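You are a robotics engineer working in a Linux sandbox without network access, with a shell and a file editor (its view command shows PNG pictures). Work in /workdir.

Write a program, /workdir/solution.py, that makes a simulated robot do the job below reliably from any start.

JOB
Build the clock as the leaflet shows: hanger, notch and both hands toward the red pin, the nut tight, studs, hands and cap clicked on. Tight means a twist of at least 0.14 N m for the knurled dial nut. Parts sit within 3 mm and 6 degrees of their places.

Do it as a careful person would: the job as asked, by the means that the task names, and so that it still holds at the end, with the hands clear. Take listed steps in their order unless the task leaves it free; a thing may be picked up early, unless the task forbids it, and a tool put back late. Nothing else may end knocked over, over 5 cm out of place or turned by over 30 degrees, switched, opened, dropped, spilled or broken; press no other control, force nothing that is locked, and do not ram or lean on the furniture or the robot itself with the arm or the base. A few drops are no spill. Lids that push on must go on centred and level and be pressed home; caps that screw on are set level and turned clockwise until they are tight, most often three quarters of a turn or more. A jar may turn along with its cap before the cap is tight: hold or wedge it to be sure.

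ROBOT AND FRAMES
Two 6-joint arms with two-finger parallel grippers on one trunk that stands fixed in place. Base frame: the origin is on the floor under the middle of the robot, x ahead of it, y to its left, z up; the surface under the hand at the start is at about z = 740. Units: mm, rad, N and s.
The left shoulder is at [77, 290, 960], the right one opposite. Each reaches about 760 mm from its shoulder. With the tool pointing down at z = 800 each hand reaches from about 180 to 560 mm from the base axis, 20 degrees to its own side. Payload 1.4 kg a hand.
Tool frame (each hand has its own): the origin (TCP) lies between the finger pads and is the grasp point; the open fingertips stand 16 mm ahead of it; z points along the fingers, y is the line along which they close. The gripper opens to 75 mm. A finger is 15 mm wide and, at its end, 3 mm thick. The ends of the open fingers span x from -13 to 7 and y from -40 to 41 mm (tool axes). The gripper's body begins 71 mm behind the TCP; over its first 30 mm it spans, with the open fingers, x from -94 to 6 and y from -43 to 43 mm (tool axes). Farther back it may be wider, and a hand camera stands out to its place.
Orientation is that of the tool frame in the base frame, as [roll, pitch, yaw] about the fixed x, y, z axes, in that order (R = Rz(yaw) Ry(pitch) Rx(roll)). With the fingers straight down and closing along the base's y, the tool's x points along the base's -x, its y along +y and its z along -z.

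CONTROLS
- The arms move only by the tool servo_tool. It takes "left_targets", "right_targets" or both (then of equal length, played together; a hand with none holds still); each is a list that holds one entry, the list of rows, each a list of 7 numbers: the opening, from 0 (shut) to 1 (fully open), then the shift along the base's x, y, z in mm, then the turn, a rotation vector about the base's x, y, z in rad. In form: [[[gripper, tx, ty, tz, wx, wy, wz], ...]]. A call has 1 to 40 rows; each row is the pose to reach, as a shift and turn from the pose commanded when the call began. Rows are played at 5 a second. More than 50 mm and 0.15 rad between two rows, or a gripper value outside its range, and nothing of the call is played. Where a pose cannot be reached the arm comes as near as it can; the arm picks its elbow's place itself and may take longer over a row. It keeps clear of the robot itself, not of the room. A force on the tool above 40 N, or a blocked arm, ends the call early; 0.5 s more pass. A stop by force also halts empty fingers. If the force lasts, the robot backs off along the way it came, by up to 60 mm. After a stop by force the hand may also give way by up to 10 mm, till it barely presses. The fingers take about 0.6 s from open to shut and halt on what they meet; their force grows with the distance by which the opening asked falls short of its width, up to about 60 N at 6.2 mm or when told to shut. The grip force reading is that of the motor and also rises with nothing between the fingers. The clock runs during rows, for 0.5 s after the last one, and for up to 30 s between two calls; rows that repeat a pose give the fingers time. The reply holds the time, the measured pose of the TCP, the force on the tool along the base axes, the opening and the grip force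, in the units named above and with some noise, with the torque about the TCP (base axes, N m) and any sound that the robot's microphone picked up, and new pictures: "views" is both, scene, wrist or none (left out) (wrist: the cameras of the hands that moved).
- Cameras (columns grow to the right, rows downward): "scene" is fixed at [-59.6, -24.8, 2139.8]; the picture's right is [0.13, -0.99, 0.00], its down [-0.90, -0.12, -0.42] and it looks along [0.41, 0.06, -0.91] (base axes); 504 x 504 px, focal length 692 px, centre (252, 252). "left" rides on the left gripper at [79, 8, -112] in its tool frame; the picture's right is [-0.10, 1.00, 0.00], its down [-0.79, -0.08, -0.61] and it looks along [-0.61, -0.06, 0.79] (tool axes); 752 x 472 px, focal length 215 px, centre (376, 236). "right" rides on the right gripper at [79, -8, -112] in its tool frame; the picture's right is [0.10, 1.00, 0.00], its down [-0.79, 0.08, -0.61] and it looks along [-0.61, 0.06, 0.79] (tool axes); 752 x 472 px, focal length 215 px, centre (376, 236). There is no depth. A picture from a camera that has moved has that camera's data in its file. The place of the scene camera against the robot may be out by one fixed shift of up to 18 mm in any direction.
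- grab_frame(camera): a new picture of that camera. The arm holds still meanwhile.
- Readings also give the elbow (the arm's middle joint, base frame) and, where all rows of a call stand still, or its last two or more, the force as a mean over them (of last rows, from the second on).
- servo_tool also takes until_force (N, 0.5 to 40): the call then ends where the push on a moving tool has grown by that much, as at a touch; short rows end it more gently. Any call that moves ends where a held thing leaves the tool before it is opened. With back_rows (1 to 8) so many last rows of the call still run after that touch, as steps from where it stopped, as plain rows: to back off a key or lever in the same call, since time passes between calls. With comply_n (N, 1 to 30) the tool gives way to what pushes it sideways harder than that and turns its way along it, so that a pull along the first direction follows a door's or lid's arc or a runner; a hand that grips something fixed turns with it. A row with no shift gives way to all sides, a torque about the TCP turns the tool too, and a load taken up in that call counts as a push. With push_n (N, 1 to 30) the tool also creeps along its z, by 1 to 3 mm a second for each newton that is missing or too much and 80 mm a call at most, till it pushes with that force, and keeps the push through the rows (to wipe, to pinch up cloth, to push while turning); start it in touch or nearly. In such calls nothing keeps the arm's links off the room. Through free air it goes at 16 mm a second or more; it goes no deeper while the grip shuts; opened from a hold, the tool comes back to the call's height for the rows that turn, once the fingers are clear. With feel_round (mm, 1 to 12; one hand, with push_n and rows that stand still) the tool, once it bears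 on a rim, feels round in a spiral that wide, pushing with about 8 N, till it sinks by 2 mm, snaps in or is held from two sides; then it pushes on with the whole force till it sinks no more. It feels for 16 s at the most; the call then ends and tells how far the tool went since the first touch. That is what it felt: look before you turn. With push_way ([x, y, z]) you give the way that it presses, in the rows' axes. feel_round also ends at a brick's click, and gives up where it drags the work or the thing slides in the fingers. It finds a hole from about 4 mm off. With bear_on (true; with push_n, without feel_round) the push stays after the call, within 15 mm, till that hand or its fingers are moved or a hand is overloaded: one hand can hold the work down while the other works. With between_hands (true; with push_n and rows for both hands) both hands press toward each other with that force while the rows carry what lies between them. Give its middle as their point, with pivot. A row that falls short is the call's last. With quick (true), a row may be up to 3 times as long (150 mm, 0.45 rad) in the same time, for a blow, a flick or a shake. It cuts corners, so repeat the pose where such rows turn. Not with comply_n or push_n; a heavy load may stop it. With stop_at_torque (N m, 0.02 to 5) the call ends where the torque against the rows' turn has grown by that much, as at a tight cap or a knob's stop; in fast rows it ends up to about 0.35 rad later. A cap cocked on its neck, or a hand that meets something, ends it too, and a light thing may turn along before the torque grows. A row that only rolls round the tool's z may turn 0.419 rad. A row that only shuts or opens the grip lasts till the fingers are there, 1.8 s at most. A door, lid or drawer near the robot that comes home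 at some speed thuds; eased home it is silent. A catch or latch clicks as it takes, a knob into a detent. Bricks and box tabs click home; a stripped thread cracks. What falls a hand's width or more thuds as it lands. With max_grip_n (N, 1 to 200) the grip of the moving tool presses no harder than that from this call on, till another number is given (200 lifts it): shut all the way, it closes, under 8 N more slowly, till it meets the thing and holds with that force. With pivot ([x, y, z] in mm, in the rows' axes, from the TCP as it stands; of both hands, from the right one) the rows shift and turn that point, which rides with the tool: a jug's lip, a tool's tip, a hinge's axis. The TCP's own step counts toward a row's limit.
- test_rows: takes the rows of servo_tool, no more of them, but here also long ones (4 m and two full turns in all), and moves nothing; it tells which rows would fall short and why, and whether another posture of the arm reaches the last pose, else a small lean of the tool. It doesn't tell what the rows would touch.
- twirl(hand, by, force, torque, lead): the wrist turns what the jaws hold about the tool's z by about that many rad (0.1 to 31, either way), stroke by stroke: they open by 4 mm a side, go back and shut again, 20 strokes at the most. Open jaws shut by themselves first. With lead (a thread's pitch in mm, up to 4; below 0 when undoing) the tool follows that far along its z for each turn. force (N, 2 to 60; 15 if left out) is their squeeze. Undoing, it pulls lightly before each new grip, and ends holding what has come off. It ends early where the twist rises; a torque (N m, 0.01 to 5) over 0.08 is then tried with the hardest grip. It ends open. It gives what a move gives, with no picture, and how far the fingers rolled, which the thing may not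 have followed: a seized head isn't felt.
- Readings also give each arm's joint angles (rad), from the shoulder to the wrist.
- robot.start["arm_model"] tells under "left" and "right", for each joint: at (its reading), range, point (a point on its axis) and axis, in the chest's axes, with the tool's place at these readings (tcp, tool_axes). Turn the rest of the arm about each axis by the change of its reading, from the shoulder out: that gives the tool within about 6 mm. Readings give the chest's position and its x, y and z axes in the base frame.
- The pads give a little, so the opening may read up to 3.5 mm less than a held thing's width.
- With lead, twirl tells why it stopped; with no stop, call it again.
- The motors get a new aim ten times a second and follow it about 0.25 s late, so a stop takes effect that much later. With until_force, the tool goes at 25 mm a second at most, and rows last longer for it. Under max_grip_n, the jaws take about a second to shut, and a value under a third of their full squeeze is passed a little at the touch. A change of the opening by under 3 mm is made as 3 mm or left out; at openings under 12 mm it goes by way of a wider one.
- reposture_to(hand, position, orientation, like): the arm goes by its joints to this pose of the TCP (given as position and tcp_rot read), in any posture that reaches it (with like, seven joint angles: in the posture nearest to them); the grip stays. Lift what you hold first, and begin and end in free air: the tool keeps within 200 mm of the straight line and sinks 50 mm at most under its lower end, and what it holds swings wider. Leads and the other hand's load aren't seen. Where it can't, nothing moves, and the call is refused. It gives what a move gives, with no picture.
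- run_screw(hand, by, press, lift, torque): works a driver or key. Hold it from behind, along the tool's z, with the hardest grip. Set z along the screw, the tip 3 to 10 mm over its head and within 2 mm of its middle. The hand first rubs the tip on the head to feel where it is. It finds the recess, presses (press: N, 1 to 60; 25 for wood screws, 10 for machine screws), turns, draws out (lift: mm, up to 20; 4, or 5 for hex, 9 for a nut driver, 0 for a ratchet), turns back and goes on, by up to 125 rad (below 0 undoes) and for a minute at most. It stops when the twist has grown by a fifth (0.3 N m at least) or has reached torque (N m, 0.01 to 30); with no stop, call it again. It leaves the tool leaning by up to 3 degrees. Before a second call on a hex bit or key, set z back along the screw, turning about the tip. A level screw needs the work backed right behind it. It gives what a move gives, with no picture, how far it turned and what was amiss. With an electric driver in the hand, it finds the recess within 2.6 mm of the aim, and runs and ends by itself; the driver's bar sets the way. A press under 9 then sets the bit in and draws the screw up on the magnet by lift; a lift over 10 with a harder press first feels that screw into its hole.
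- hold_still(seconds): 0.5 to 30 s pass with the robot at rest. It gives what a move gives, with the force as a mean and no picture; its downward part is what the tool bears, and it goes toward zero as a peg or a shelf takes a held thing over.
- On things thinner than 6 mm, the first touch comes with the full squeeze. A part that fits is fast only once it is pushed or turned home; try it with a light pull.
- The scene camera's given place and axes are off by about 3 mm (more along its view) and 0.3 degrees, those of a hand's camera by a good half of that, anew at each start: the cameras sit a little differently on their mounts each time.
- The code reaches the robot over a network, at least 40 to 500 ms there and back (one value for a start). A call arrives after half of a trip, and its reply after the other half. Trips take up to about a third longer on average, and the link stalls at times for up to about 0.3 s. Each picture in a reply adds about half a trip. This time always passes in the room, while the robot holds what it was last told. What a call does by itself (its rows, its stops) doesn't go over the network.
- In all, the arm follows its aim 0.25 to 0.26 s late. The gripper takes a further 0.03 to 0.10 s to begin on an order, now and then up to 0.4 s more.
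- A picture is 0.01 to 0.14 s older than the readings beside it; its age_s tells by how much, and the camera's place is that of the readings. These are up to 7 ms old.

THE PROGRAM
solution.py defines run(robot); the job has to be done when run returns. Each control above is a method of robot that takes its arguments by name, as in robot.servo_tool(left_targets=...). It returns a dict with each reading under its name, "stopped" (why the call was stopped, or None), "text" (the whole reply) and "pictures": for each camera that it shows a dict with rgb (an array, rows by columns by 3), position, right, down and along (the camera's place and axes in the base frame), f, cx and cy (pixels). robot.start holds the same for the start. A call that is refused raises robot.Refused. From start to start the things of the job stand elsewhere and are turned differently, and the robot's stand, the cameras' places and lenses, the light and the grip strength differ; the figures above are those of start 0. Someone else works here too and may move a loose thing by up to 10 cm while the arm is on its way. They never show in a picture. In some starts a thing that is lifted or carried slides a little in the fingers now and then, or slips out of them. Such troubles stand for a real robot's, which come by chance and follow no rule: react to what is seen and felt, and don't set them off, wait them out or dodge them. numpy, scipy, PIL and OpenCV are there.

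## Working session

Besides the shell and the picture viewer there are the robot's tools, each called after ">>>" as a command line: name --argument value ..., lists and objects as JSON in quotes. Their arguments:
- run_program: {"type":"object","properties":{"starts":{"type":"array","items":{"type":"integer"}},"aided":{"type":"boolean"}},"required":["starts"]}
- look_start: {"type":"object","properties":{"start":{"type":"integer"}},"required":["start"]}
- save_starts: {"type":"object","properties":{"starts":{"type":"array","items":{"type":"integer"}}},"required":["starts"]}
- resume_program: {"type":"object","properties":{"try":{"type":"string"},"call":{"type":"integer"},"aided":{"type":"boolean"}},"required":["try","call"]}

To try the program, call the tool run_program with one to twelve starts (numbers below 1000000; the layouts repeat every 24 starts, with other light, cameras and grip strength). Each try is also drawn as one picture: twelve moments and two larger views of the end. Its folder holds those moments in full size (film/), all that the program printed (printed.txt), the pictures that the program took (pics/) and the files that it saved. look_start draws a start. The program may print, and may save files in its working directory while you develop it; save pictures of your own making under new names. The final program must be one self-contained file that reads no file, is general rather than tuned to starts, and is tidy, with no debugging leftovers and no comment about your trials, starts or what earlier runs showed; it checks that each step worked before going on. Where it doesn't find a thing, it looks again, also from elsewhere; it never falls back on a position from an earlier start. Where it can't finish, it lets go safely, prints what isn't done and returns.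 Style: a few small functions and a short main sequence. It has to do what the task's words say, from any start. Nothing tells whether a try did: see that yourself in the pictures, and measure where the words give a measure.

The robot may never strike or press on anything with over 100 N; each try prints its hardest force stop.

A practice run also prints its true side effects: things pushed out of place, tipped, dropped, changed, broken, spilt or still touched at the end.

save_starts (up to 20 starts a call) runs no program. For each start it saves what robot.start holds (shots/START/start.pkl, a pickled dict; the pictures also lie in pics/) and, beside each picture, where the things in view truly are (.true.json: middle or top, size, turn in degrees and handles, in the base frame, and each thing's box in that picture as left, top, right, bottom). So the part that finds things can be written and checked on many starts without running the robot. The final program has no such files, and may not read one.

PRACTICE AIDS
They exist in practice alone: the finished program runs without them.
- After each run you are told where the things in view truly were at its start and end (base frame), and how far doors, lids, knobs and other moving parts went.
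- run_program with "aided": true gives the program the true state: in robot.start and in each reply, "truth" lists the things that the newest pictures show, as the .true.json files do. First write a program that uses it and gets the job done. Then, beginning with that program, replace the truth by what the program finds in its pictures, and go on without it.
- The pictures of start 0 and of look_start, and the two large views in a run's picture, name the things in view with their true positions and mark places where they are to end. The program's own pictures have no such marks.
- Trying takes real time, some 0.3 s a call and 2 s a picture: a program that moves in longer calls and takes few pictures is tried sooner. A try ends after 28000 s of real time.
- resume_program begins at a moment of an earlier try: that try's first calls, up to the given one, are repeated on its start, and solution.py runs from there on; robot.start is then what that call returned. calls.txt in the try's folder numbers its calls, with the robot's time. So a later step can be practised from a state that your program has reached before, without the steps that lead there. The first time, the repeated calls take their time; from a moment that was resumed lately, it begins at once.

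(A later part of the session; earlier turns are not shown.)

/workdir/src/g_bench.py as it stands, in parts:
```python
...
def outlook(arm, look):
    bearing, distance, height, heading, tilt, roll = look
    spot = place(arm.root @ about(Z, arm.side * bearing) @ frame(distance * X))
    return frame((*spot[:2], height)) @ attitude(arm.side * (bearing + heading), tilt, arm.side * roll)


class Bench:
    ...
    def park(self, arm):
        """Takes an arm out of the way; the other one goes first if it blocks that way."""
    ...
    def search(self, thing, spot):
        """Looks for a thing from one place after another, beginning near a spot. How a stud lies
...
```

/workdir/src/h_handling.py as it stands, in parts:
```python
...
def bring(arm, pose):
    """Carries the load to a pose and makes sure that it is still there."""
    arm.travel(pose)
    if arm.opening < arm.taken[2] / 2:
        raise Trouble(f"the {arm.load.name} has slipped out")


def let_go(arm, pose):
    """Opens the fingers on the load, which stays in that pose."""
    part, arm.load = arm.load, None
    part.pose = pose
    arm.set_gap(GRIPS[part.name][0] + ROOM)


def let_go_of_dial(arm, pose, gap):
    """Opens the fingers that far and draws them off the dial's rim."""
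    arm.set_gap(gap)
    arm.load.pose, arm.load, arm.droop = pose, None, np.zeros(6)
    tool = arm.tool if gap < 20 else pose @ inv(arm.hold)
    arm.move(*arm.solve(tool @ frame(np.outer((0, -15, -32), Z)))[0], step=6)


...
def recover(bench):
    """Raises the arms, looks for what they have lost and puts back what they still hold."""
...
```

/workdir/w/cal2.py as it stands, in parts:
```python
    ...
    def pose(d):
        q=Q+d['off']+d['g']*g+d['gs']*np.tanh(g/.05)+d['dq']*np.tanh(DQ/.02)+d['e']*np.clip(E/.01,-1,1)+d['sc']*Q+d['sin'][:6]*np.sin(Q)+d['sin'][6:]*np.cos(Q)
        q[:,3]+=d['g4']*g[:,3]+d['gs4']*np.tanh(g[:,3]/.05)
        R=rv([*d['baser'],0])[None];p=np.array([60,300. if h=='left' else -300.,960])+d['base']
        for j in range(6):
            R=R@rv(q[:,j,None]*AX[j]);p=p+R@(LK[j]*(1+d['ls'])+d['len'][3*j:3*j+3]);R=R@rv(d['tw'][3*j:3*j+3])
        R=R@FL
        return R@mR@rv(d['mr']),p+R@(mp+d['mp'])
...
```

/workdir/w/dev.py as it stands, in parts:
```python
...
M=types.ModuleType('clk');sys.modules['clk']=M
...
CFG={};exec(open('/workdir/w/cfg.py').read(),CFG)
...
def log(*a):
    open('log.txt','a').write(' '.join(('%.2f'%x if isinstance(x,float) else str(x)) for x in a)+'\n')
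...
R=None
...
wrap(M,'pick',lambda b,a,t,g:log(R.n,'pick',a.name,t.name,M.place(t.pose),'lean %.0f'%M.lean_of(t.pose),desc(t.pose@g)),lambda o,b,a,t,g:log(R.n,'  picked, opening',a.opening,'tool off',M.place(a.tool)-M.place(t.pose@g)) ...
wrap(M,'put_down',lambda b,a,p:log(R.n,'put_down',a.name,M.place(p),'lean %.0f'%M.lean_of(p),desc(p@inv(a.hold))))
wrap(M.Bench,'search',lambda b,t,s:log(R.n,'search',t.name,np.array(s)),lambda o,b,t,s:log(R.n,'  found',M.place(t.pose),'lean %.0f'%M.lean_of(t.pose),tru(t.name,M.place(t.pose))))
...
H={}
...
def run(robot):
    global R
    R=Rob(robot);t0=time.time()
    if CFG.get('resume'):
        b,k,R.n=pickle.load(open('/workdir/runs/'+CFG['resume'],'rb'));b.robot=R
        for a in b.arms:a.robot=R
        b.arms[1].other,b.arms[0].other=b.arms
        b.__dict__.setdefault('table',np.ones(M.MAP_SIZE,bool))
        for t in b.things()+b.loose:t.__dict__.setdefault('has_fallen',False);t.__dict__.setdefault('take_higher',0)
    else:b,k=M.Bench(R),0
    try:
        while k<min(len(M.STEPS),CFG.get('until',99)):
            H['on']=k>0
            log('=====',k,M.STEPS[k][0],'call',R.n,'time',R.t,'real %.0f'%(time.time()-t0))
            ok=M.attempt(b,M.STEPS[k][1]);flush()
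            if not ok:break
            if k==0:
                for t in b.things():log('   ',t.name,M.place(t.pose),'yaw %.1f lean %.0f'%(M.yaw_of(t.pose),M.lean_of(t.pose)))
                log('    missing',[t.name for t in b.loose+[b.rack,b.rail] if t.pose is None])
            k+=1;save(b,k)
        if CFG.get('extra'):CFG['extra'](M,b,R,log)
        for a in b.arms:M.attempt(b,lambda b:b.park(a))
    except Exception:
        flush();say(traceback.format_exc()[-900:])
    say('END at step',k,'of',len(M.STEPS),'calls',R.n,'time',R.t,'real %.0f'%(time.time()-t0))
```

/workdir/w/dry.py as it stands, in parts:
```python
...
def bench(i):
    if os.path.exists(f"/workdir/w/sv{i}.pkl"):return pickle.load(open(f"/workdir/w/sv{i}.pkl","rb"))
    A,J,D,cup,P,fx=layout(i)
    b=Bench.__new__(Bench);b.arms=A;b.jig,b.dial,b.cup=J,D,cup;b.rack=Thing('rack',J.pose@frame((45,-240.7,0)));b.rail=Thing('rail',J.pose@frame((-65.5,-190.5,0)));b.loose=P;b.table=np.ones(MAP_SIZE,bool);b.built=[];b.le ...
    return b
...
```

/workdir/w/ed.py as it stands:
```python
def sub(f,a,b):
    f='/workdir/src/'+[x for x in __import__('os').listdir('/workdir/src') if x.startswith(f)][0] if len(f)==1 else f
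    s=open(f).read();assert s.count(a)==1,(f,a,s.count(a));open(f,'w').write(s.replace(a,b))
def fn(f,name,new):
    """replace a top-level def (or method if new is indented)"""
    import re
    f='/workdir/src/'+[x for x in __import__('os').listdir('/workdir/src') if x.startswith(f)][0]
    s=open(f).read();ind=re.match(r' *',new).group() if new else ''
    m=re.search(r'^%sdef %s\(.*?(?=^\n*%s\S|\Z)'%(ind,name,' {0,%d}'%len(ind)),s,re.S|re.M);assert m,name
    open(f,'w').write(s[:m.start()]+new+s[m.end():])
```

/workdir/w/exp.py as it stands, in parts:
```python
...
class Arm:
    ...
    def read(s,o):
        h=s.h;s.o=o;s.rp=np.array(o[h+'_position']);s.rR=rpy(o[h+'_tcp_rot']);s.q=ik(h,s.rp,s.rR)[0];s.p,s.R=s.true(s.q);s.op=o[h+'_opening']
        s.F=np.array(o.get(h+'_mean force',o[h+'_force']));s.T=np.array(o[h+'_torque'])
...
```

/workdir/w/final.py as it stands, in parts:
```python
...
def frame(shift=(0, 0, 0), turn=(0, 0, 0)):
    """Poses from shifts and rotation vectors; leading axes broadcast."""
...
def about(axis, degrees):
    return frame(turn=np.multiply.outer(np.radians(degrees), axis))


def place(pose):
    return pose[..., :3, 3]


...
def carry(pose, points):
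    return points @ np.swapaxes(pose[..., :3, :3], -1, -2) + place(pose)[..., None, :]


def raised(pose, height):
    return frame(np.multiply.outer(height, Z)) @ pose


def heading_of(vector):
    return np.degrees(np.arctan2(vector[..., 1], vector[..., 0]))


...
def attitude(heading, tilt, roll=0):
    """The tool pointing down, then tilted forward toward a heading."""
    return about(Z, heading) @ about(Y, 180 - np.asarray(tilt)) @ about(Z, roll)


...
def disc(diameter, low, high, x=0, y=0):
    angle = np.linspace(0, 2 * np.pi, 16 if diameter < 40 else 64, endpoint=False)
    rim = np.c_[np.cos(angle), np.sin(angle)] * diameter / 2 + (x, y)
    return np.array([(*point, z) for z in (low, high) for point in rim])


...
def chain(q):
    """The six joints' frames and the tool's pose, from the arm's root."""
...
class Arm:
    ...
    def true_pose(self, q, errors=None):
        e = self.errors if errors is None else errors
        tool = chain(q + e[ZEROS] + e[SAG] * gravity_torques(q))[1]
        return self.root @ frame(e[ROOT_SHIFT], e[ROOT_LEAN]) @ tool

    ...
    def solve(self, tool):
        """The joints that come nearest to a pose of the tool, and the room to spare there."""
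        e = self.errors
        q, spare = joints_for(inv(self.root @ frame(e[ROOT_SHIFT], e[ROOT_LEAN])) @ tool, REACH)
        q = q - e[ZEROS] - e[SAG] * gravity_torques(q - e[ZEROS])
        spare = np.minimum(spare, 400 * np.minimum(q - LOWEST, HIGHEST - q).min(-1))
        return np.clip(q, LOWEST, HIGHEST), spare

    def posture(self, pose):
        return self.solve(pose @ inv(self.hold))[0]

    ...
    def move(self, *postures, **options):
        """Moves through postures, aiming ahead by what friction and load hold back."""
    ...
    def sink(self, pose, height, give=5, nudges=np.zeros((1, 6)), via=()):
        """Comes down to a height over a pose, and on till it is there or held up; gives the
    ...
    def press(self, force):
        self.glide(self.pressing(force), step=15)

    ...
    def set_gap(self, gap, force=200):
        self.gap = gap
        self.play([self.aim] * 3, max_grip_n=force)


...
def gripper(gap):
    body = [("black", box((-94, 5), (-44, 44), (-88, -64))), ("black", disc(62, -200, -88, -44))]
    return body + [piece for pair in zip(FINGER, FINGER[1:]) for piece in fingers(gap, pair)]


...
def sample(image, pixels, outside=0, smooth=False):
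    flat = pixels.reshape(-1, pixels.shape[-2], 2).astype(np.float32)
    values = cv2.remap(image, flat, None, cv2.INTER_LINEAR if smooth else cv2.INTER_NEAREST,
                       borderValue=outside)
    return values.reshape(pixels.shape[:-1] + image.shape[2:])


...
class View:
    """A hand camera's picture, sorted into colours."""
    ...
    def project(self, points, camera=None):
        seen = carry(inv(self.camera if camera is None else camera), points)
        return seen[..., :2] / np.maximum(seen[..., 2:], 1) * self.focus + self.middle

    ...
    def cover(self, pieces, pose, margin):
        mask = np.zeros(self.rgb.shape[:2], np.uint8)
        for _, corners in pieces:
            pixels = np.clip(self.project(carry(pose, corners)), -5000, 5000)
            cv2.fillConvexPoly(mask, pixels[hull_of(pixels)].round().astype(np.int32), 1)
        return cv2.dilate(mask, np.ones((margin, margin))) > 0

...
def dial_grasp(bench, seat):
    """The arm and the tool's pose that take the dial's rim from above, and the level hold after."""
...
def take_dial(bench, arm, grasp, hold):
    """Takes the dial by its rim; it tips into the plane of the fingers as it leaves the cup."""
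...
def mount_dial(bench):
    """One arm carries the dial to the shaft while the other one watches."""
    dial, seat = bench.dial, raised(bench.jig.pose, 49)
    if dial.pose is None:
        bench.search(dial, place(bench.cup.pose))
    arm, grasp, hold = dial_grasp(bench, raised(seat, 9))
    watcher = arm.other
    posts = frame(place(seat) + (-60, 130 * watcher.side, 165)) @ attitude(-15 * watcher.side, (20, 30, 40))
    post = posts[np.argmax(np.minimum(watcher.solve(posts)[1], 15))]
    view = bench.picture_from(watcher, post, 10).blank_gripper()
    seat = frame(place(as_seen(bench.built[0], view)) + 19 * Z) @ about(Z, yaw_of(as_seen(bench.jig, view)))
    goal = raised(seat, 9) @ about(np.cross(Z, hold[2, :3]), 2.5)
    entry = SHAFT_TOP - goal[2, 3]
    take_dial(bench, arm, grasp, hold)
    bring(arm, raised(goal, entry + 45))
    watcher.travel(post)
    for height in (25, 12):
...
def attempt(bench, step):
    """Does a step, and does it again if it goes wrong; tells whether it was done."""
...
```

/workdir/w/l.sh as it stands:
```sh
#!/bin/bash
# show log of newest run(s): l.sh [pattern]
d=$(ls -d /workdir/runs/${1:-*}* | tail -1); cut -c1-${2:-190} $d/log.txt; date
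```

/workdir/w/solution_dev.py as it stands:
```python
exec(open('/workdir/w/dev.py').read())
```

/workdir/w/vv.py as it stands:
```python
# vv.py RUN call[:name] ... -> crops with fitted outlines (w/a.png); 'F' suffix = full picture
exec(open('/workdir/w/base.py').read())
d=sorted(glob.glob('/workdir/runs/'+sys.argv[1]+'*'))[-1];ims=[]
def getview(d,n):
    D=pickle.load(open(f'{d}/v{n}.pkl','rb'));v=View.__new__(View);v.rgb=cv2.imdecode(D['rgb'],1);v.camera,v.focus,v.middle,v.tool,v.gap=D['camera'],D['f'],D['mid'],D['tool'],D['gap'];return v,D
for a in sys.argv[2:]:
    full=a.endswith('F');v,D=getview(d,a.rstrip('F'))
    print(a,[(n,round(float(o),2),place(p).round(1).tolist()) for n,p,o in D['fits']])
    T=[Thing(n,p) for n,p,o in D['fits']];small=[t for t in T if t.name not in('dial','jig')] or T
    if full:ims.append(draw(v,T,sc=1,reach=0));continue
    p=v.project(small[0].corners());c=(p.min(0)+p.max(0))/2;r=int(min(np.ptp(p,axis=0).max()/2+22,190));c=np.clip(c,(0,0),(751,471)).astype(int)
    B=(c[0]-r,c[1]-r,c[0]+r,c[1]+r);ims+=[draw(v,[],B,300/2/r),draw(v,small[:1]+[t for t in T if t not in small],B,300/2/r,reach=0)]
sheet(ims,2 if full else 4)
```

View /workdir/runs/087_start55/film.png

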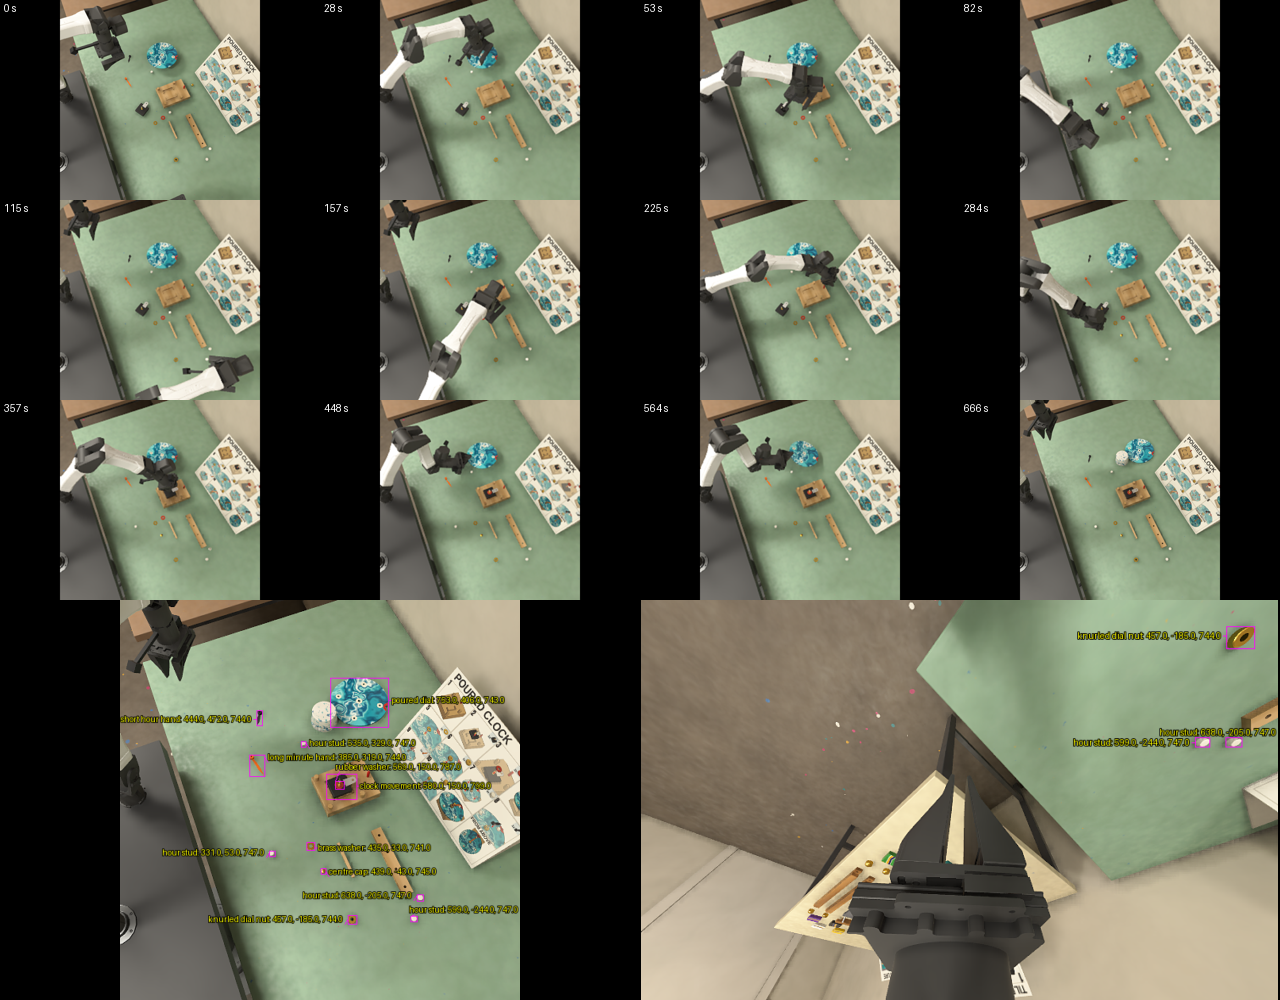

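```bash
cd /workdir && sed -n 1,84p src/a_geometry.py | grep -A12 "^def attitude\|^def aimed"; head -30 w/p1.py; ls w/sv*.pkl | wc -l; python3 w/vv.py 084 $(ls runs/084*/ | grep "^v" | sed 's/v//;s/.pkl//' | sort -n | awk '$1>154 && $1<183{printf "%sF ", $1}') | cut -c1-200
```

```text
def attitude(heading, tilt, roll=0):
    """The tool pointing down, then tilted forward toward a heading."""
    return about(Z, heading) @ about(Y, 180 - np.asarray(tilt)) @ about(Z, roll)


def aimed(spot, turn, point):
    """The tool's pose with that attitude which puts its own point on a spot."""
    return frame(spot) @ turn @ frame(-np.asarray(point, float))

exec(open('/workdir/w/base.py').read())
def layout(i):
    s=pickle.load(open(f'/workdir/shots/{i}/start.pkl','rb'));T={}
    for c in ['scene','left','right']:
        for t in json.load(open(f'/workdir/shots/{i}/pics/000_{c}.true.json'))['things']:T[(t['name'],tuple(t['centre']))]=t
    class Rb:start=s
    A=[Arm(Rb,h) for h in('left','right')];P=[]
    for t in T.values():
        n=[k for k in ['movement','rubber washer','brass washer','stud','hour hand','minute hand','nut','cap','dial'] if k in t['name']][0]
        p=frame([*t['centre'][:2],max(740,t['foot_top_z'][0])])@about(Z,t['yaw']+90)@frame((-11 if 'move' in n else -19.5 if 'hour h' in n else -32.5 if 'minute' in n else 0,0,0))
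        th=Thing(n,p)
        if n=='stud' and t['tilt']:th.pose=p@resting(th,50 if t['tilt']<60 else 90 if t['tilt']<100 else 180)
        P.append(th)
    D=[t for t in P if t.name=='dial'][0];P.remove(D);c=place(D.pose)
    J=Thing('jig',frame((c[0]-55,c[1]-235,740)));cup=Thing('cup',frame((c[0],c[1],740)))
    fx=np.full(MAP_SIZE,TABLE-4,np.float32);fx[CELLS[...,0]>J.pose[0,3]+208]=1200
    fx=np.maximum(fx,relief([Thing('rack',J.pose@frame((45,-240.7,0))),Thing('rail',J.pose@frame((-65.5,-190.5,0)))]))
    return A,J,D,cup,P,fx
SEAT={'movement':30,'rubber washer':50,'brass washer':59,'nut':57,'stud':50,'hour hand':68,'minute hand':76,'cap':84.5}
if __name__=='__main__':
  for i in map(int,sys.argv[1:]) if sys.argv[1:] else range(24):
    A,J,D,cup,P,fx=layout(i);out=[];t0=time.time();D2=Thing('dial',raised(J.pose,49));holes=list(STUD_HOLES)
    for n in SEAT:
      for t in [t for t in P if t.name==n]:
        dial=D if n in('movement','rubber washer') else D2
        tops=np.maximum(fx,relief([TRUNK,J,cup,dial]+[u for u in P if u is not t]));txt='';p0=t.pose[:2,3].astype(int)
        G=raised(J.pose,SEAT[n])[None]
        if n=='stud':G=np.concatenate([G@frame(h) for h in holes])
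        if n[-4:]!='hand' and n!='movement':G=(G[:,None]@TURNS).reshape(-1,4,4)
        for k in range(4):
11
158F [('movement', 0.43, [522.7, 150.8, 768.8]), ('jig', 0.88, [522.1, 150.4, 738.4])]
161F [('dial', 0.65, [579.1, 387.5, 792.2])]
168F [('dial', 0.73, [521.3, 147.4, 867.5])]
171F [('dial', 0.71, [523.1, 152.7, 851.7])]
182F [('dial', 0.76, [520.7, 148.9, 788.5])]
```

View /workdir/w/a.png

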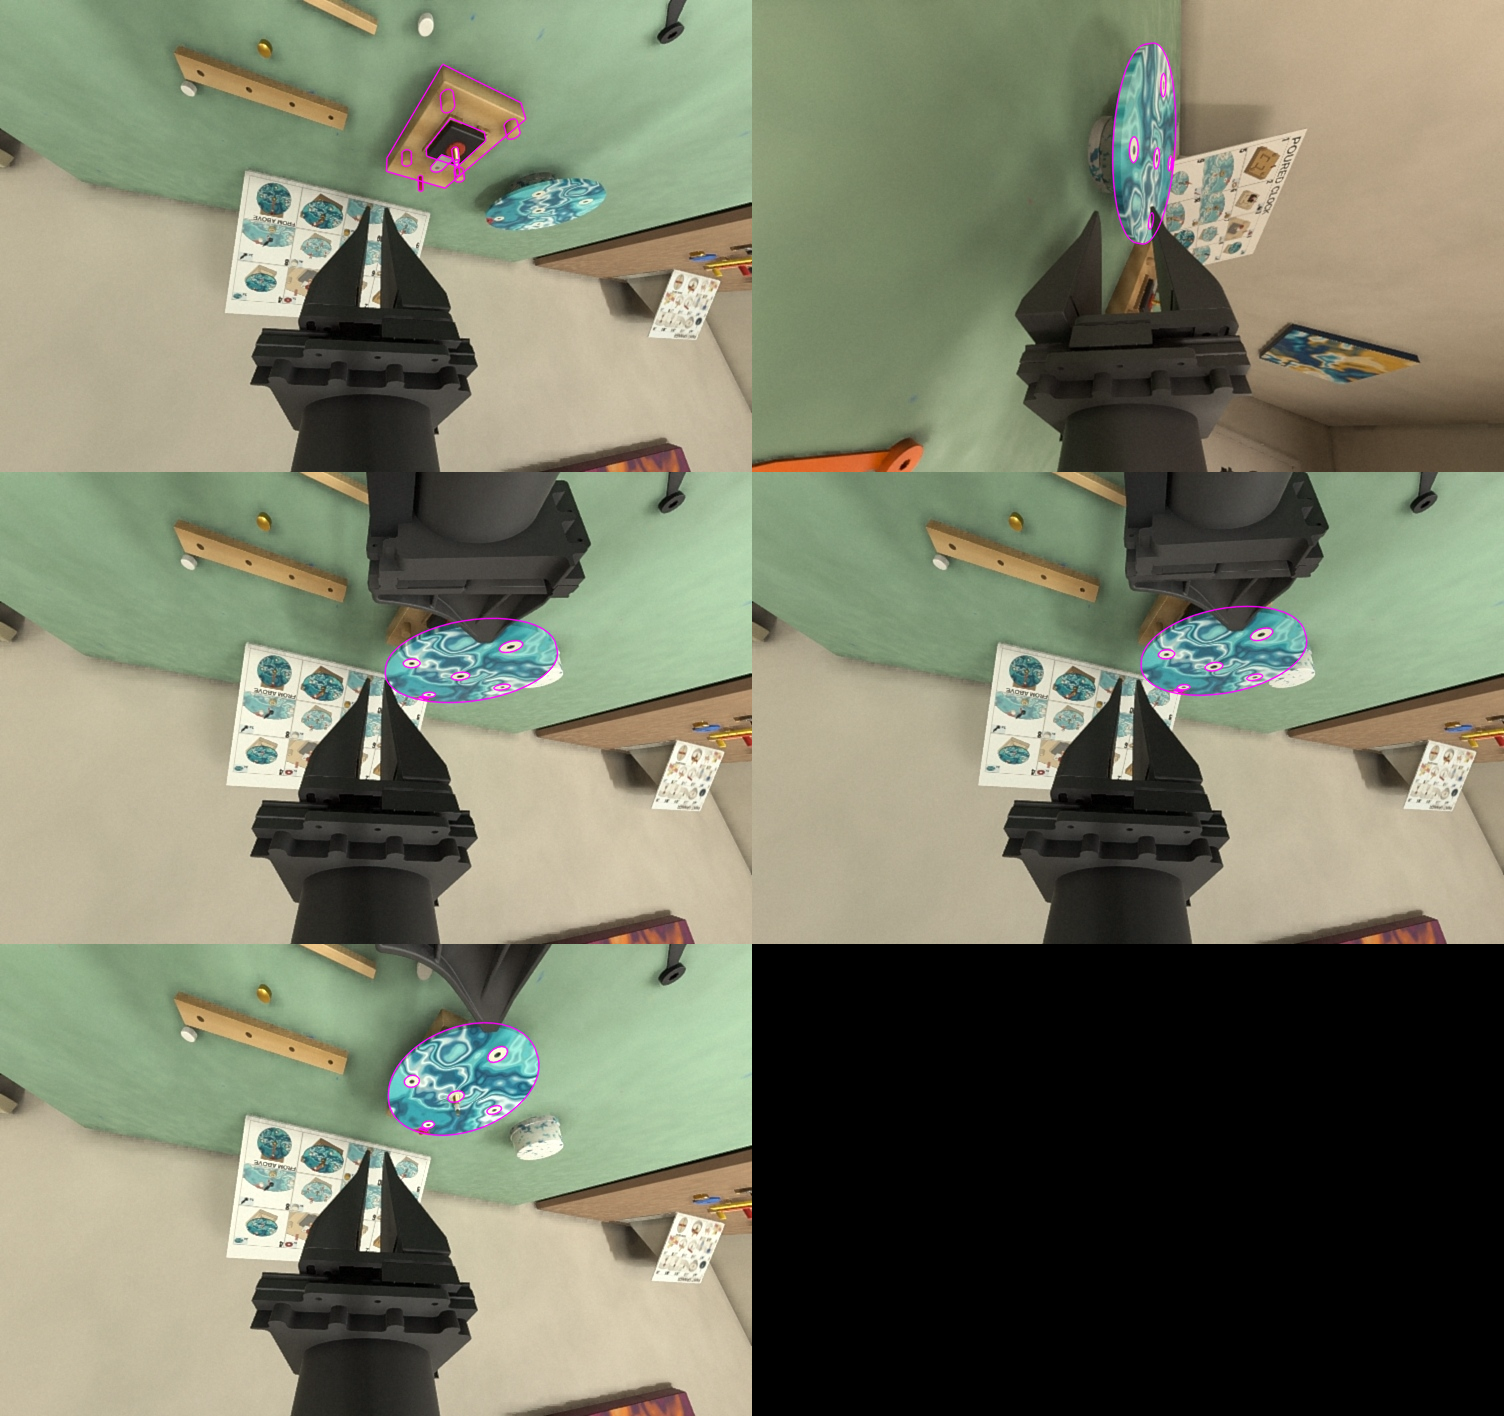

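```bash
cd /workdir && cat > w/gapd.py <<'E'
exec(open('/workdir/w/dry.py').read().split("if __name__=='__main__':\n  for i in map(int,sys.argv[1:]) if sys.argv[1:] else range(24):\n    b=")[0])
def gap(A,B):
    a,b=carry(A,BALLS[:,:3]),carry(B,BALLS[:,:3])
    d=norm(a[:,None]-b[None],axis=-1)-BALLS[:,3][:,None]-BALLS[:,3];k=np.unravel_index(d.argmin(),d.shape);return d.min().round(),k
def links(arm,T):
    q=arm.solve(T)[0];j,t=chain(q);P=[place(arm.root@x) for x in j]+[place(arm.root@t@frame((-44,0,-125)))]
    return np.concatenate([np.linspace(a,b,8) for a,b in zip(P[1:],P[2:])])
for i in range(24):
    b=bench(i)
    if not hasattr(b,'built'):b.built=[]
    b.arms[1].other,b.arms[0].other=b.arms
    b.loose=[t for t in b.loose if t.name not in('movement','rubber washer')]
    seat=raised(b.jig.pose,49);arm,grasp,hold=dial_grasp(b,raised(seat,9));w=arm.other
    posts = frame(place(seat) + (-60, 130 * w.side, 165)) @ attitude(-15 * w.side, (20, 30, 40))
    post = posts[np.argmax(np.minimum(w.solve(posts)[1], 15))]
    goal = raised(seat, 9) @ about(np.cross(Z, hold[2, :3]), 2.5);entry = SHAFT_TOP - goal[2, 3]
    T=raised(goal,entry+45)@inv(hold)
    ld=norm(links(arm,T)[:,None]-links(w,post),axis=-1).min()
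    print(i,b.jig.pose[:2,3].astype(int),arm.name,'pickhead %.0f'%heading_of((b.dial.pose@grasp)[:3,2]),'goalhead %.0f'%heading_of(T[:3,2]),'camside %.1f'%T[1,0],'spare',arm.solve(np.array([b.dial.pose@grasp,T]))[1].round(),'post tilt %.0f'%np.degrees(np.arcsin(-post[2,0])),'gap',gap(T,post),'links %.0f'%ld)
E
python3 w/gapd.py 2>&1 | sed 's/np.int64//g;s/np.float64//g'
```

```text
0 [520  50] right pickhead 52 goalhead 87 camside -0.1 spare [55. 72.] post tilt 20 gap ((194.0), ((0), (5))) links 393
1 [570 100] left pickhead -14 goalhead 21 camside 0.9 spare [99. 94.] post tilt 30 gap ((42.0), ((8), (0))) links 223
2 [518   1] right pickhead 40 goalhead 75 camside 0.3 spare [ 80. 109.] post tilt 20 gap ((189.0), ((0), (5))) links 398
3 [563 104] left pickhead -14 goalhead 21 camside 0.9 spare [ 95. 102.] post tilt 30 gap ((41.0), ((8), (0))) links 224
4 [520 100] left pickhead -14 goalhead 21 camside 0.9 spare [93. 58.] post tilt 20 gap ((41.0), ((8), (0))) links 235
5 [520 150] left pickhead -8 goalhead 27 camside 0.9 spare [35. 45.] post tilt 30 gap ((31.0), ((8), (0))) links 218
6 [520 100] left pickhead -14 goalhead 21 camside 0.9 spare [93. 58.] post tilt 20 gap ((41.0), ((8), (0))) links 235
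7 [559 149] left pickhead -11 goalhead 24 camside 0.9 spare [72. 85.] post tilt 40 gap ((37.0), ((8), (0))) links 206
8 [513  94] right pickhead 54 goalhead 90 camside -0.0 spare [24. 83.] post tilt 20 gap ((194.0), ((0), (5))) links 393
9 [570   0] left pickhead -29 goalhead 6 camside 1.0 spare [ 83. 132.] post tilt 20 gap ((73.0), ((8), (0))) links 254
10 [520 100] left pickhead -14 goalhead 21 camside 0.9 spare [93. 58.] post tilt 20 gap ((41.0), ((8), (0))) links 235
11 [569   3] left pickhead -32 goalhead 3 camside 1.0 spare [ 75. 127.] post tilt 20 gap ((79.0), ((8), (0))) links 257
12 [509  49] right pickhead 43 goalhead 78 camside 0.2 spare [ 52. 104.] post tilt 20 gap ((190.0), ((0), (5))) links 408
13 [520 150] left pickhead -8 goalhead 27 camside 0.9 spare [35. 45.] post tilt 30 gap ((31.0), ((8), (0))) links 218
14 [520  50] right pickhead 52 goalhead 87 camside -0.1 spare [55. 72.] post tilt 20 gap ((194.0), ((0), (5))) links 393
15 [520  50] right pickhead 52 goalhead 87 camside -0.1 spare [55. 72.] post tilt 20 gap ((194.0), ((0), (5))) links 393
16 [520  50] right pickhead 52 goalhead 87 camside -0.1 spare [55. 72.] post tilt 20 gap ((194.0), ((0), (5))) links 393
17 [520 100] right pickhead 55 goalhead 90 camside -0.0 spare [19. 90.] post tilt 20 gap ((194.0), ((0), (5))) links 395
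18 [514 150] left pickhead -8 goalhead 27 camside 0.9 spare [103.  51.] post tilt 30 gap ((31.0), ((8), (0))) links 219
19 [570 150] left pickhead -8 goalhead 27 camside 0.9 spare [102.  80.] post tilt 40 gap ((32.0), ((8), (0))) links 205
20 [563 101] left pickhead -17 goalhead 18 camside 0.9 spare [90. 97.] post tilt 30 gap ((48.0), ((8), (0))) links 225
21 [508 -49] right pickhead 37 goalhead 72 camside 0.3 spare [121.  81.] post tilt 20 gap ((187.0), ((0), (5))) links 394
22 [ 511 -148] left pickhead -26 goalhead 9 camside 1.0 spare [68. 22.] post tilt 20 gap ((66.0), ((8), (0))) links 220
23 [522 147] left pickhead -11 goalhead 24 camside 0.9 spare [56. 59.] post tilt 30 gap ((36.0), ((8), (0))) links 221
```

```bash
cd /workdir && python3 - <<'E'
s=open('w/gapd.py').read().split("for i in range(24):")[0]
s+='''
import sys
for i in (0,1,4,5,7,9,18,19,22):
    b=bench(i)
    if not hasattr(b,'built'):b.built=[]
    b.arms[1].other,b.arms[0].other=b.arms
    b.loose=[t for t in b.loose if t.name not in('movement','rubber washer')]
    seat=raised(b.jig.pose,49);arm,grasp,hold=dial_grasp(b,raised(seat,9));w=arm.other
    goal = raised(seat, 9) @ about(np.cross(Z, hold[2, :3]), 2.5);entry = SHAFT_TOP - goal[2, 3]
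    T=raised(goal,entry+45)@inv(hold);print(i,b.jig.pose[:2,3].astype(int),arm.name)
    for dx,dy,dz,h in ((-60,130,165,15),(-30,170,175,30),(0,170,175,40),(-20,170,185,40),(-40,180,185,30)):
        posts = frame(place(seat) + (dx, dy * w.side, dz)) @ attitude(-h * w.side, (20, 30, 40,50))
        post = posts[np.argmax(np.minimum(w.solve(posts)[1], 15))]
        path=w.true_pose(np.linspace(w.solve(outlook(w,PARK))[0],w.solve(post)[0],30))
        v=View.__new__(View);v.focus,v.middle,v.camera=215,np.array([376,236]),post@w.eye();v.rgb=np.zeros((472,752,3))
        m=v.cover(gripper(10),post,5);o=[]
        for P in (raised(goal,entry+25),seat):
            px=v.project(carry(P,disc(180,6,6)));o.append('hid %.2f px %s'%(sample(m.astype(np.uint8),px,1).mean(),np.ptp(px,axis=0).astype(int)))
        c=place(v.camera)-place(raised(goal,entry+15))
        print('   ',(dx,dy,dz,h),'tilt %.0f spare %.0f'%(np.degrees(np.arcsin(-post[2,0])),w.solve(post)[1]),'gap',gap(T,post)[0],'path',min(gap(T,p)[0] for p in path),'dist %.0f elev %.0f'%(norm(c),np.degrees(np.arcsin(c[2]/norm(c)))),*o)
'''
open('w/gapd2.py','w').write(s)
E
python3 w/gapd2.py
```

```text
0 [520  50] right
    (-60, 130, 165, 15) tilt 20 spare 81 gap 194.0 path 194.0 dist 303 elev 39 hid 0.22 px [158  98] hid 0.00 px [136 102]
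    (-30, 170, 175, 30) tilt 20 spare 57 gap 227.0 path 227.0 dist 331 elev 37 hid 0.08 px [146  88] hid 0.00 px [128  91]
    (0, 170, 175, 40) tilt 20 spare 29 gap 226.0 path 226.0 dist 329 elev 37 hid 0.09 px [146  89] hid 0.00 px [128  92]
    (-20, 170, 185, 40) tilt 20 spare 40 gap 231.0 path 231.0 dist 341 elev 38 hid 0.23 px [135  83] hid 0.00 px [119  86]
    (-40, 180, 185, 30) tilt 20 spare 60 gap 242.0 path 242.0 dist 348 elev 37 hid 0.08 px [137  82] hid 0.00 px [120  85]
1 [570 100] left
    (-60, 130, 165, 15) tilt 30 spare 26 gap 42.0 path 42.0 dist 298 elev 34 hid 0.00 px [167  85] hid 0.00 px [149 107]
    (-30, 170, 175, 30) tilt 30 spare 18 gap 82.0 path 82.0 dist 326 elev 33 hid 0.00 px [154  75] hid 0.00 px [139  94]
    (0, 170, 175, 40) tilt 40 spare 32 gap 105.0 path 105.0 dist 319 elev 29 hid 0.00 px [166  71] hid 0.00 px [156 101]
    (-20, 170, 185, 40) tilt 40 spare 44 gap 95.0 path 95.0 dist 330 elev 30 hid 0.00 px [151  67] hid 0.00 px [143  95]
    (-40, 180, 185, 30) tilt 30 spare 25 gap 84.0 path 84.0 dist 343 elev 33 hid 0.00 px [144  70] hid 0.00 px [131  88]
4 [520 100] left
    (-60, 130, 165, 15) tilt 20 spare 23 gap 41.0 path 41.0 dist 303 elev 39 hid 0.20 px [158  91] hid 0.00 px [137 102]
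    (-30, 170, 175, 30) tilt 20 spare 16 gap 81.0 path 81.0 dist 331 elev 37 hid 0.08 px [146  80] hid 0.00 px [128  91]
    (0, 170, 175, 40) tilt 30 spare 32 gap 106.0 path 106.0 dist 325 elev 33 hid 0.00 px [155  75] hid 0.00 px [140  95]
    (-20, 170, 185, 40) tilt 30 spare 42 gap 94.0 path 94.0 dist 337 elev 34 hid 0.00 px [142  71] hid 0.00 px [129  89]
    (-40, 180, 185, 30) tilt 20 spare 22 gap 83.0 path 83.0 dist 348 elev 37 hid 0.08 px [137  75] hid 0.00 px [121  85]
5 [520 150] left
    (-60, 130, 165, 15) tilt 30 spare 34 gap 31.0 path 31.0 dist 299 elev 34 hid 0.00 px [166  84] hid 0.00 px [149 106]
    (-30, 170, 175, 30) tilt 30 spare 35 gap 67.0 path 67.0 dist 327 elev 33 hid 0.00 px [154  74] hid 0.00 px [139  94]
    (0, 170, 175, 40) tilt 40 spare 54 gap 91.0 path 91.0 dist 320 elev 29 hid 0.00 px [166  69] hid 0.00 px [156 100]
    (-20, 170, 185, 40) tilt 30 spare 22 gap 80.0 path 80.0 dist 337 elev 34 hid 0.00 px [142  71] hid 0.00 px [129  89]
    (-40, 180, 185, 30) tilt 30 spare 42 gap 70.0 path 69.0 dist 344 elev 33 hid 0.00 px [144  69] hid 0.00 px [131  87]
7 [559 149] left
    (-60, 130, 165, 15) tilt 40 spare 43 gap 37.0 path 37.0 dist 295 elev 29 hid 0.00 px [175  74] hid 0.00 px [165 110]
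    (-30, 170, 175, 30) tilt 40 spare 45 gap 75.0 path 75.0 dist 324 elev 29 hid 0.00 px [162  66] hid 0.00 px [153  97]
    (0, 170, 175, 40) tilt 40 spare 20 gap 97.0 path 97.0 dist 321 elev 29 hid 0.00 px [163  68] hid 0.00 px [154  98]
    (-20, 170, 185, 40) tilt 40 spare 31 gap 88.0 path 88.0 dist 333 elev 30 hid 0.00 px [149  65] hid 0.00 px [141  92]
    (-40, 180, 185, 30) tilt 40 spare 52 gap 77.0 path 77.0 dist 340 elev 29 hid 0.00 px [152  63] hid 0.00 px [144  91]
9 [570   0] left
    (-60, 130, 165, 15) tilt 20 spare 26 gap 73.0 path 73.0 dist 302 elev 39 hid 0.22 px [158  92] hid 0.00 px [137 103]
    (-30, 170, 175, 30) tilt 30 spare 46 gap 119.0 path 119.0 dist 327 elev 33 hid 0.00 px [154  75] hid 0.00 px [139  94]
    (0, 170, 175, 40) tilt 30 spare 15 gap 140.0 path 140.0 dist 324 elev 33 hid 0.00 px [155  77] hid 0.00 px [140  96]
    (-20, 170, 185, 40) tilt 30 spare 27 gap 130.0 path 130.0 dist 336 elev 34 hid 0.00 px [142  73] hid 0.00 px [129  89]
    (-40, 180, 185, 30) tilt 30 spare 51 gap 122.0 path 122.0 dist 343 elev 33 hid 0.00 px [144  71] hid 0.00 px [131  88]
18 [514 150] left
    (-60, 130, 165, 15) tilt 30 spare 37 gap 31.0 path 31.0 dist 296 elev 35 hid 0.00 px [168  86] hid 0.00 px [151 108]
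    (-30, 170, 175, 30) tilt 30 spare 38 gap 68.0 path 68.0 dist 325 elev 33 hid 0.00 px [156  75] hid 0.00 px [140  96]
    (0, 170, 175, 40) tilt 30 spare 15 gap 92.0 path 92.0 dist 323 elev 33 hid 0.00 px [157  77] hid 0.00 px [141  97]
    (-20, 170, 185, 40) tilt 30 spare 25 gap 81.0 path 80.0 dist 335 elev 34 hid 0.00 px [143  72] hid 0.00 px [130  90]
    (-40, 180, 185, 30) tilt 30 spare 45 gap 70.0 path 70.0 dist 342 elev 33 hid 0.00 px [145  71] hid 0.00 px [132  89]
19 [570 150] left
    (-60, 130, 165, 15) tilt 40 spare 40 gap 32.0 path 32.0 dist 292 elev 30 hid 0.00 px [178  77] hid 0.00 px [167 114]
    (-30, 170, 175, 30) tilt 40 spare 40 gap 68.0 path 68.0 dist 321 elev 29 hid 0.00 px [165  69] hid 0.00 px [155 100]
    (0, 170, 175, 40) tilt 50 spare 56 gap 89.0 path 89.0 dist 311 elev 25 hid 0.00 px [180  64] hid 0.00 px [180 110]
    (-20, 170, 185, 40) tilt 40 spare 26 gap 81.0 path 81.0 dist 330 elev 30 hid 0.00 px [151  67] hid 0.00 px [143  94]
    (-40, 180, 185, 30) tilt 40 spare 47 gap 70.0 path 70.0 dist 337 elev 29 hid 0.00 px [154  65] hid 0.00 px [146  93]
22 [ 511 -148] left
    (-60, 130, 165, 15) tilt 20 spare 103 gap 66.0 path 66.0 dist 305 elev 38 hid 0.20 px [156  89] hid 0.00 px [135 100]
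    (-30, 170, 175, 30) tilt 20 spare 68 gap 112.0 path 112.0 dist 333 elev 37 hid 0.02 px [145  79] hid 0.00 px [127  90]
    (0, 170, 175, 40) tilt 20 spare 39 gap 135.0 path 135.0 dist 331 elev 37 hid 0.02 px [146  80] hid 0.00 px [127  90]
    (-20, 170, 185, 40) tilt 20 spare 50 gap 123.0 path 123.0 dist 343 elev 37 hid 0.20 px [134  75] hid 0.00 px [119  85]
    (-40, 180, 185, 30) tilt 20 spare 70 gap 114.0 path 114.0 dist 350 elev 37 hid 0.02 px [136  74] hid 0.00 px [120  84]
```

```bash
cd /workdir && python3 - <<'E'
import sys;sys.path.insert(0,'w')
from ed import *
sub('i','''    posts = frame(place(seat) + (-60, 130 * watcher.side, 165)) @ attitude(-15 * watcher.side, (20, 30, 40))
''','''    posts = frame(place(seat) + (-10, 170 * watcher.side, 180)) @ attitude(-40 * watcher.side, TILTS[11:17])
''')
fn('h','put_down','''def put_back_dial(arm, pose):
    """Lays the dial back on its cup, in a grip that is loose enough for it to tip level again."""
    bring(arm, raised(pose, 55))
    arm.move(arm.posture(raised(pose, 30)), step=4)
    arm.set_gap(0, 6)
    arm.move(*arm.posture(raised(pose, np.array([15, 0]))), step=3)
    let_go_of_dial(arm, pose, 33)


def put_down(bench, arm, pose):
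    part = arm.load
    if part.name == "dial":
        return put_back_dial(arm, pose)
    bring(arm, raised(pose, 14))
    arm.sink(raised(pose, -4), 3, give=3)
    arm.press(0)
    let_go(arm, frame((place(arm.held) - place(pose)) * (1, 1, 0)) @ pose)
    if part.name == "stud":
        bench.search(part, place(pose))
''')
E
cat > w/cfg.py <<'E'
until=4;tries=3;resume='087_start55/ck4.pkl';gaps=1
def extra(M,b,R,log):
    import numpy as np
    def tr():
        o=R.grab_frame(camera='scene');log('TRUTH',[(t['centre'],t['yaw'],t['tilt']) for t in o['truth'] if t['name']=='poured dial'])
    arm,grasp,hold=M.dial_grasp(b,M.raised(b.jig.pose,58))
    tr();M.take_dial(b,arm,grasp,hold);M.bring(arm,M.raised(b.jig.pose,130));tr()
    M.recover(b);M.recover(b);b.park(arm);tr()
    for k in range(4,15):
        log('=====',k,M.STEPS[k][0],'call',R.n,'time',R.t)
        if not M.attempt(b,M.STEPS[k][1]):break
        H['flush']();H['save'](b,k+1)
E
python3 - <<'E'
s=open('/workdir/w/dev.py').read()
s=s.replace("        if CFG.get('extra'):CFG['extra'](M,b,R,log)","        if CFG.get('extra'):H['on']=1;CFG['H']=dict(flush=flush,save=save);CFG['extra'](M,b,R,log)")
open('/workdir/w/dev.py','w').write(s)
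E
grep -n "TILTS" src/*.py | head
```

```text
src/f_planning.py:12:HEADINGS, TILTS = np.arange(0, 360, 10), np.arange(-30, 61, 5)
src/f_planning.py:30:    heading, tilt = box(HEADINGS, np.arange(-140, 220, 5) if thing.name == "stud" else TILTS).T
src/f_planning.py:39:    heading, tilt, roll = box(HEADINGS, TILTS, np.arange(-40, 41, 10)).T
src/g_bench.py:129:            tools = aimed(spot, attitude(bearing + side, TILTS[4:16]), (55, 0, 145))
src/g_bench.py:130:            ease = np.minimum(arm.solve(tools)[1], 15) - abs(TILTS[4:16] - tilt) / 10
src/i_steps.py:150:    posts = frame(place(seat) + (-10, 170 * watcher.side, 180)) @ attitude(-40 * watcher.side, TILTS[11:17])
```

>>> resume_program --try "087_start55" --call 153 --aided true

```text
start 55: the program ran to its end; ended at 1474 s after 329 calls; force stops 0; side effects: none; picture: runs/088_start55/film.png
truly, at the start (base frame, mm): clock movement middle [406.0, 136.0, 769.0], turned -59.0 degrees; poured dial middle [625.0, 385.0, 795.0], turned -125.0 degrees; rubber washer middle [485.0, 44.0, 741.0], turned 152.0 degrees; brass washer middle [435.0, 33.0, 741.0], turned -174.0 degrees; knurled dial nut middle [457.0, -185.0, 744.0], turned 122.0 degrees; hour stud middle [535.0, 329.0, 747.0], turned 70.0 degrees; hour stud middle [531.0, 54.0, 747.0], turned 118.0 degrees; hour stud middle [599.0, -244.0, 747.0], turned 29.0 degrees; hour stud middle [638.0, -205.0, 747.0], turned 172.0 degrees; short hour hand middle [444.0, 472.0, 744.0], turned 148.0 degrees; long minute hand middle [385.0, 319.0, 744.0], turned -170.0 degrees; centre cap middle [720.0, 158.0, 745.0], turned -119.0 degrees
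truly, at the end (base frame, mm): poured dial middle [570.0, 151.0, 792.0], turned -90.0 degrees; brass washer middle [570.0, 150.0, 796.0], turned 136.0 degrees; knurled dial nut middle [570.0, 150.0, 801.0], turned 109.0 degrees; hour stud middle [570.0, 217.0, 797.0], turned 51.0 degrees; hour stud middle [636.0, 150.0, 797.0], turned 149.0 degrees; hour stud middle [569.0, 85.0, 797.0], turned 58.0 degrees; hour stud middle [504.0, 151.0, 797.0], turned -129.0 degrees; short hour hand middle [589.0, 150.0, 812.0], turned -91.0 degrees; long minute hand middle [602.0, 148.0, 820.0], turned -93.0 degrees; centre cap middle [570.0, 150.0, 830.0], turned -148.0 degrees
END at step 4 of 15 calls 482 time 1473.5 real 901
```

```bash
cd /workdir && w/l.sh 088 170 | grep -v "twist\|stroke\|press " | sed 's/  */ /g' | awk 'BEGIN{f=1} /===== 5/{f=0} /===== 13/{f=1} /=====|##|!!|push|False/{if(!f)print} f{print}' | head -120
```

```text
TRUTH [([625.0, 385.0, 795.0], -125.0, 0)]
## dial 0.64 [617.9 386.1 793.5]
159 gap 0 9.20 [541.5 403. 811. ] h-105 t-1 r71
161 gap 0 5.40 [531.3 400.2 906.5] h-98 t1 r65
TRUTH [([574.0, 144.0, 866.0], -95.0, 2)]
165 put_down left [617.9 386.1 793.5] lean 0 [535.7 402.6 798.9] h-101 t0 r68
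168 gap 0 6.00 [540.5 404.3 837.4] h-103 t-1 r70
170 gap 33 33.20 [540.8 403.4 807.7] h-103 t-1 r69
TRUTH [([633.0, 381.0, 795.0], -129.0, 0)]
===== 4 the dial call 174 time 473.60
## dial 0.55 [626.5 382.9 793.6]
181 gap 0 8.80 [553.4 404.5 812.3] h-109 t-2 r70
183 gap 0 5.40 [540.8 401.8 906.5] h-101 t1 r66
## dial in hand 0.71 [-0.3 -1.7 -2.3] [-0.2 0.6 -1.2] off [-3.2 -4.5 68.5] [ 0.5 1.7 -1.6]
## dial in hand 0.70 [ 0.1 1.6 -0.4] [0.1 0.1 0.3] off [-1.8 0.7 57.5] [ 0.3 -0.3 0.4]
196 sink l [ 0.6 -2. 10.1] F [-1.5, 1.4, 2.4]
200 sink l [ 0.6 2.2 -0.8] F [-1.5, 0.8, 1.5]
201 gap 14 14.50 [485. 114.6 803. ] h-62 t0 r88
## dial on 0.71 [-2.5 -0.6 1.4] [ 0. 0.3 -0.2]
===== 5 the brass washer call 203 time 551.60
## built_in brass washer 0.80 [ 0.4 -0.3 0.1] 0.00
===== 6 the nut call 226 time 610.10
## built_in nut 0.40 [-0. -0.1 0.1] -0.00
===== 7 tightening the nut call 247 time 655.60
 !! 311 stopped in row 20 (left hand): the torque grew by the amount asked; the commanded pose is now the measured one None 
===== 8 stud 1 call 320 time 1026.70
 !! 340 None snap 
340 push l 23 moved [-0.5 -0.7 -0.2] snap
===== 9 stud 2 call 341 time 1080.10
 !! 361 None snap 
361 push l 23 moved [-0.8 -0.3 -0.4] snap
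===== 10 stud 3 call 362 time 1146.30
 !! 385 None snap 
385 push r 23 moved [ 0.3 -0.5 -0.7] snap
===== 11 stud 4 call 386 time 1210.70
 !! 411 None snap 
411 push r 23 moved [-0.6 -0.1 -0.7] snap
===== 12 the hour hand call 412 time 1290.00
 !! 446 None snap 
446 push l 23 moved [-0.5 0. -0.5] snap
===== 13 the minute hand call 447 time 1381.00
448 pick left minute hand [369.1 351.9 740. ] lean 0 [367. 355.4 760.5] h-60 t30 r0
450 still True [371.6 352.3 740.2] yaw -79.49 TRUE [385.0, 319.0, 744.0] yaw -170.0 tilt 0
453 sink l [-1.1 -0.4 -0.5] F [0.0, 0.0, 0.1]
454 gap 0 12.60 [368.5 355.4 759.4] h-59 t30 r-0
455 gap 0 12.10 [368.5 355.3 759.5] h-59 t30 r-0
455 picked, opening 12.10 tool off [ 1.5 -0.1 -1.1]
455 line_up left [556.8 148.4 835.3] h20 t30 r-0 spare 57
458 hold change [0.2 0.1 0.1] 0.3 deg seat change [-0.3 0.7 0.1] held [559.6 149.1 841.3] TRUE [601.0, 148.0, 845.0] yaw -92.0 tilt 0
462 sink l [ 0.4 -1. 4.3] F [0.6, -0.7, 3.4]
 !! 463 None snap 
463 push l 23 moved [-0.3 0.4 -0.2] snap
464 gap 24.80 24.80 [556. 148.4 835.1] h19 t30 r-0
464 built [560.7 149.8 816. ]
===== 14 the cap call 464 time 1423.20
465 pick left cap [429.6 -43.6 740. ] lean 0 [426.4 -41. 760.8] h-40 t30 r0
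467 still True [430.5 -43.3 740.1] yaw 0.00 TRUE [439.0, -43.0, 745.0] yaw -118.0 tilt 0
469 sink l [-1.3 -0.1 0.4] F [-0.1, -0.3, 0.6]
470 gap 0 12.20 [425.1 -40. 759. ] h-40 t30 r0
471 gap 0 11.70 [425.8 -40.6 759.4] h-40 t30 r0
471 picked, opening 11.70 tool off [-0.7 0.4 -1.4]
471 line_up left [558.9 154.8 843.8] h-70 t30 r0 spare 37
474 hold change [ 0.5 -0.9 0.8] 0.0 deg seat change [-0.3 0.3 0.3] held [561.4 150.6 842.7] TRUE [571.0, 151.0, 848.0] yaw -148.0 tilt 0
475 sink l [0.1 0.4 7.1] F [5.6, -0.2, 5.3]
478 sink l [ 0.6 -1.2 3.9] F [-0.2, 0.1, 5.0]
 !! 479 None snap 
479 push l 23 moved [-0.5 0.3 0. ] snap
480 gap 24 23.60 [558.2 155.3 843.1] h-71 t31 r0
480 built [560.7 149.8 824.5]
## END at step 4 of 15 calls 482 time 1473.50 real 901
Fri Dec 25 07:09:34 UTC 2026
```

```bash
cd /workdir && python3 - <<'E'
import sys;sys.path.insert(0,'w')
from ed import *
sub('i','''    posts = frame(place(seat) + (-10, 170 * watcher.side, 180)) @ attitude(-40 * watcher.side, TILTS[11:17])
''','''    turns = attitude(-40 * watcher.side, np.arange(25, 51, 5))
    posts = frame(place(seat) + (-10, 170 * watcher.side, 180)) @ turns
''')
E
echo "until=99;tries=3" > w/cfg.py
```

```text
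(no output)
```

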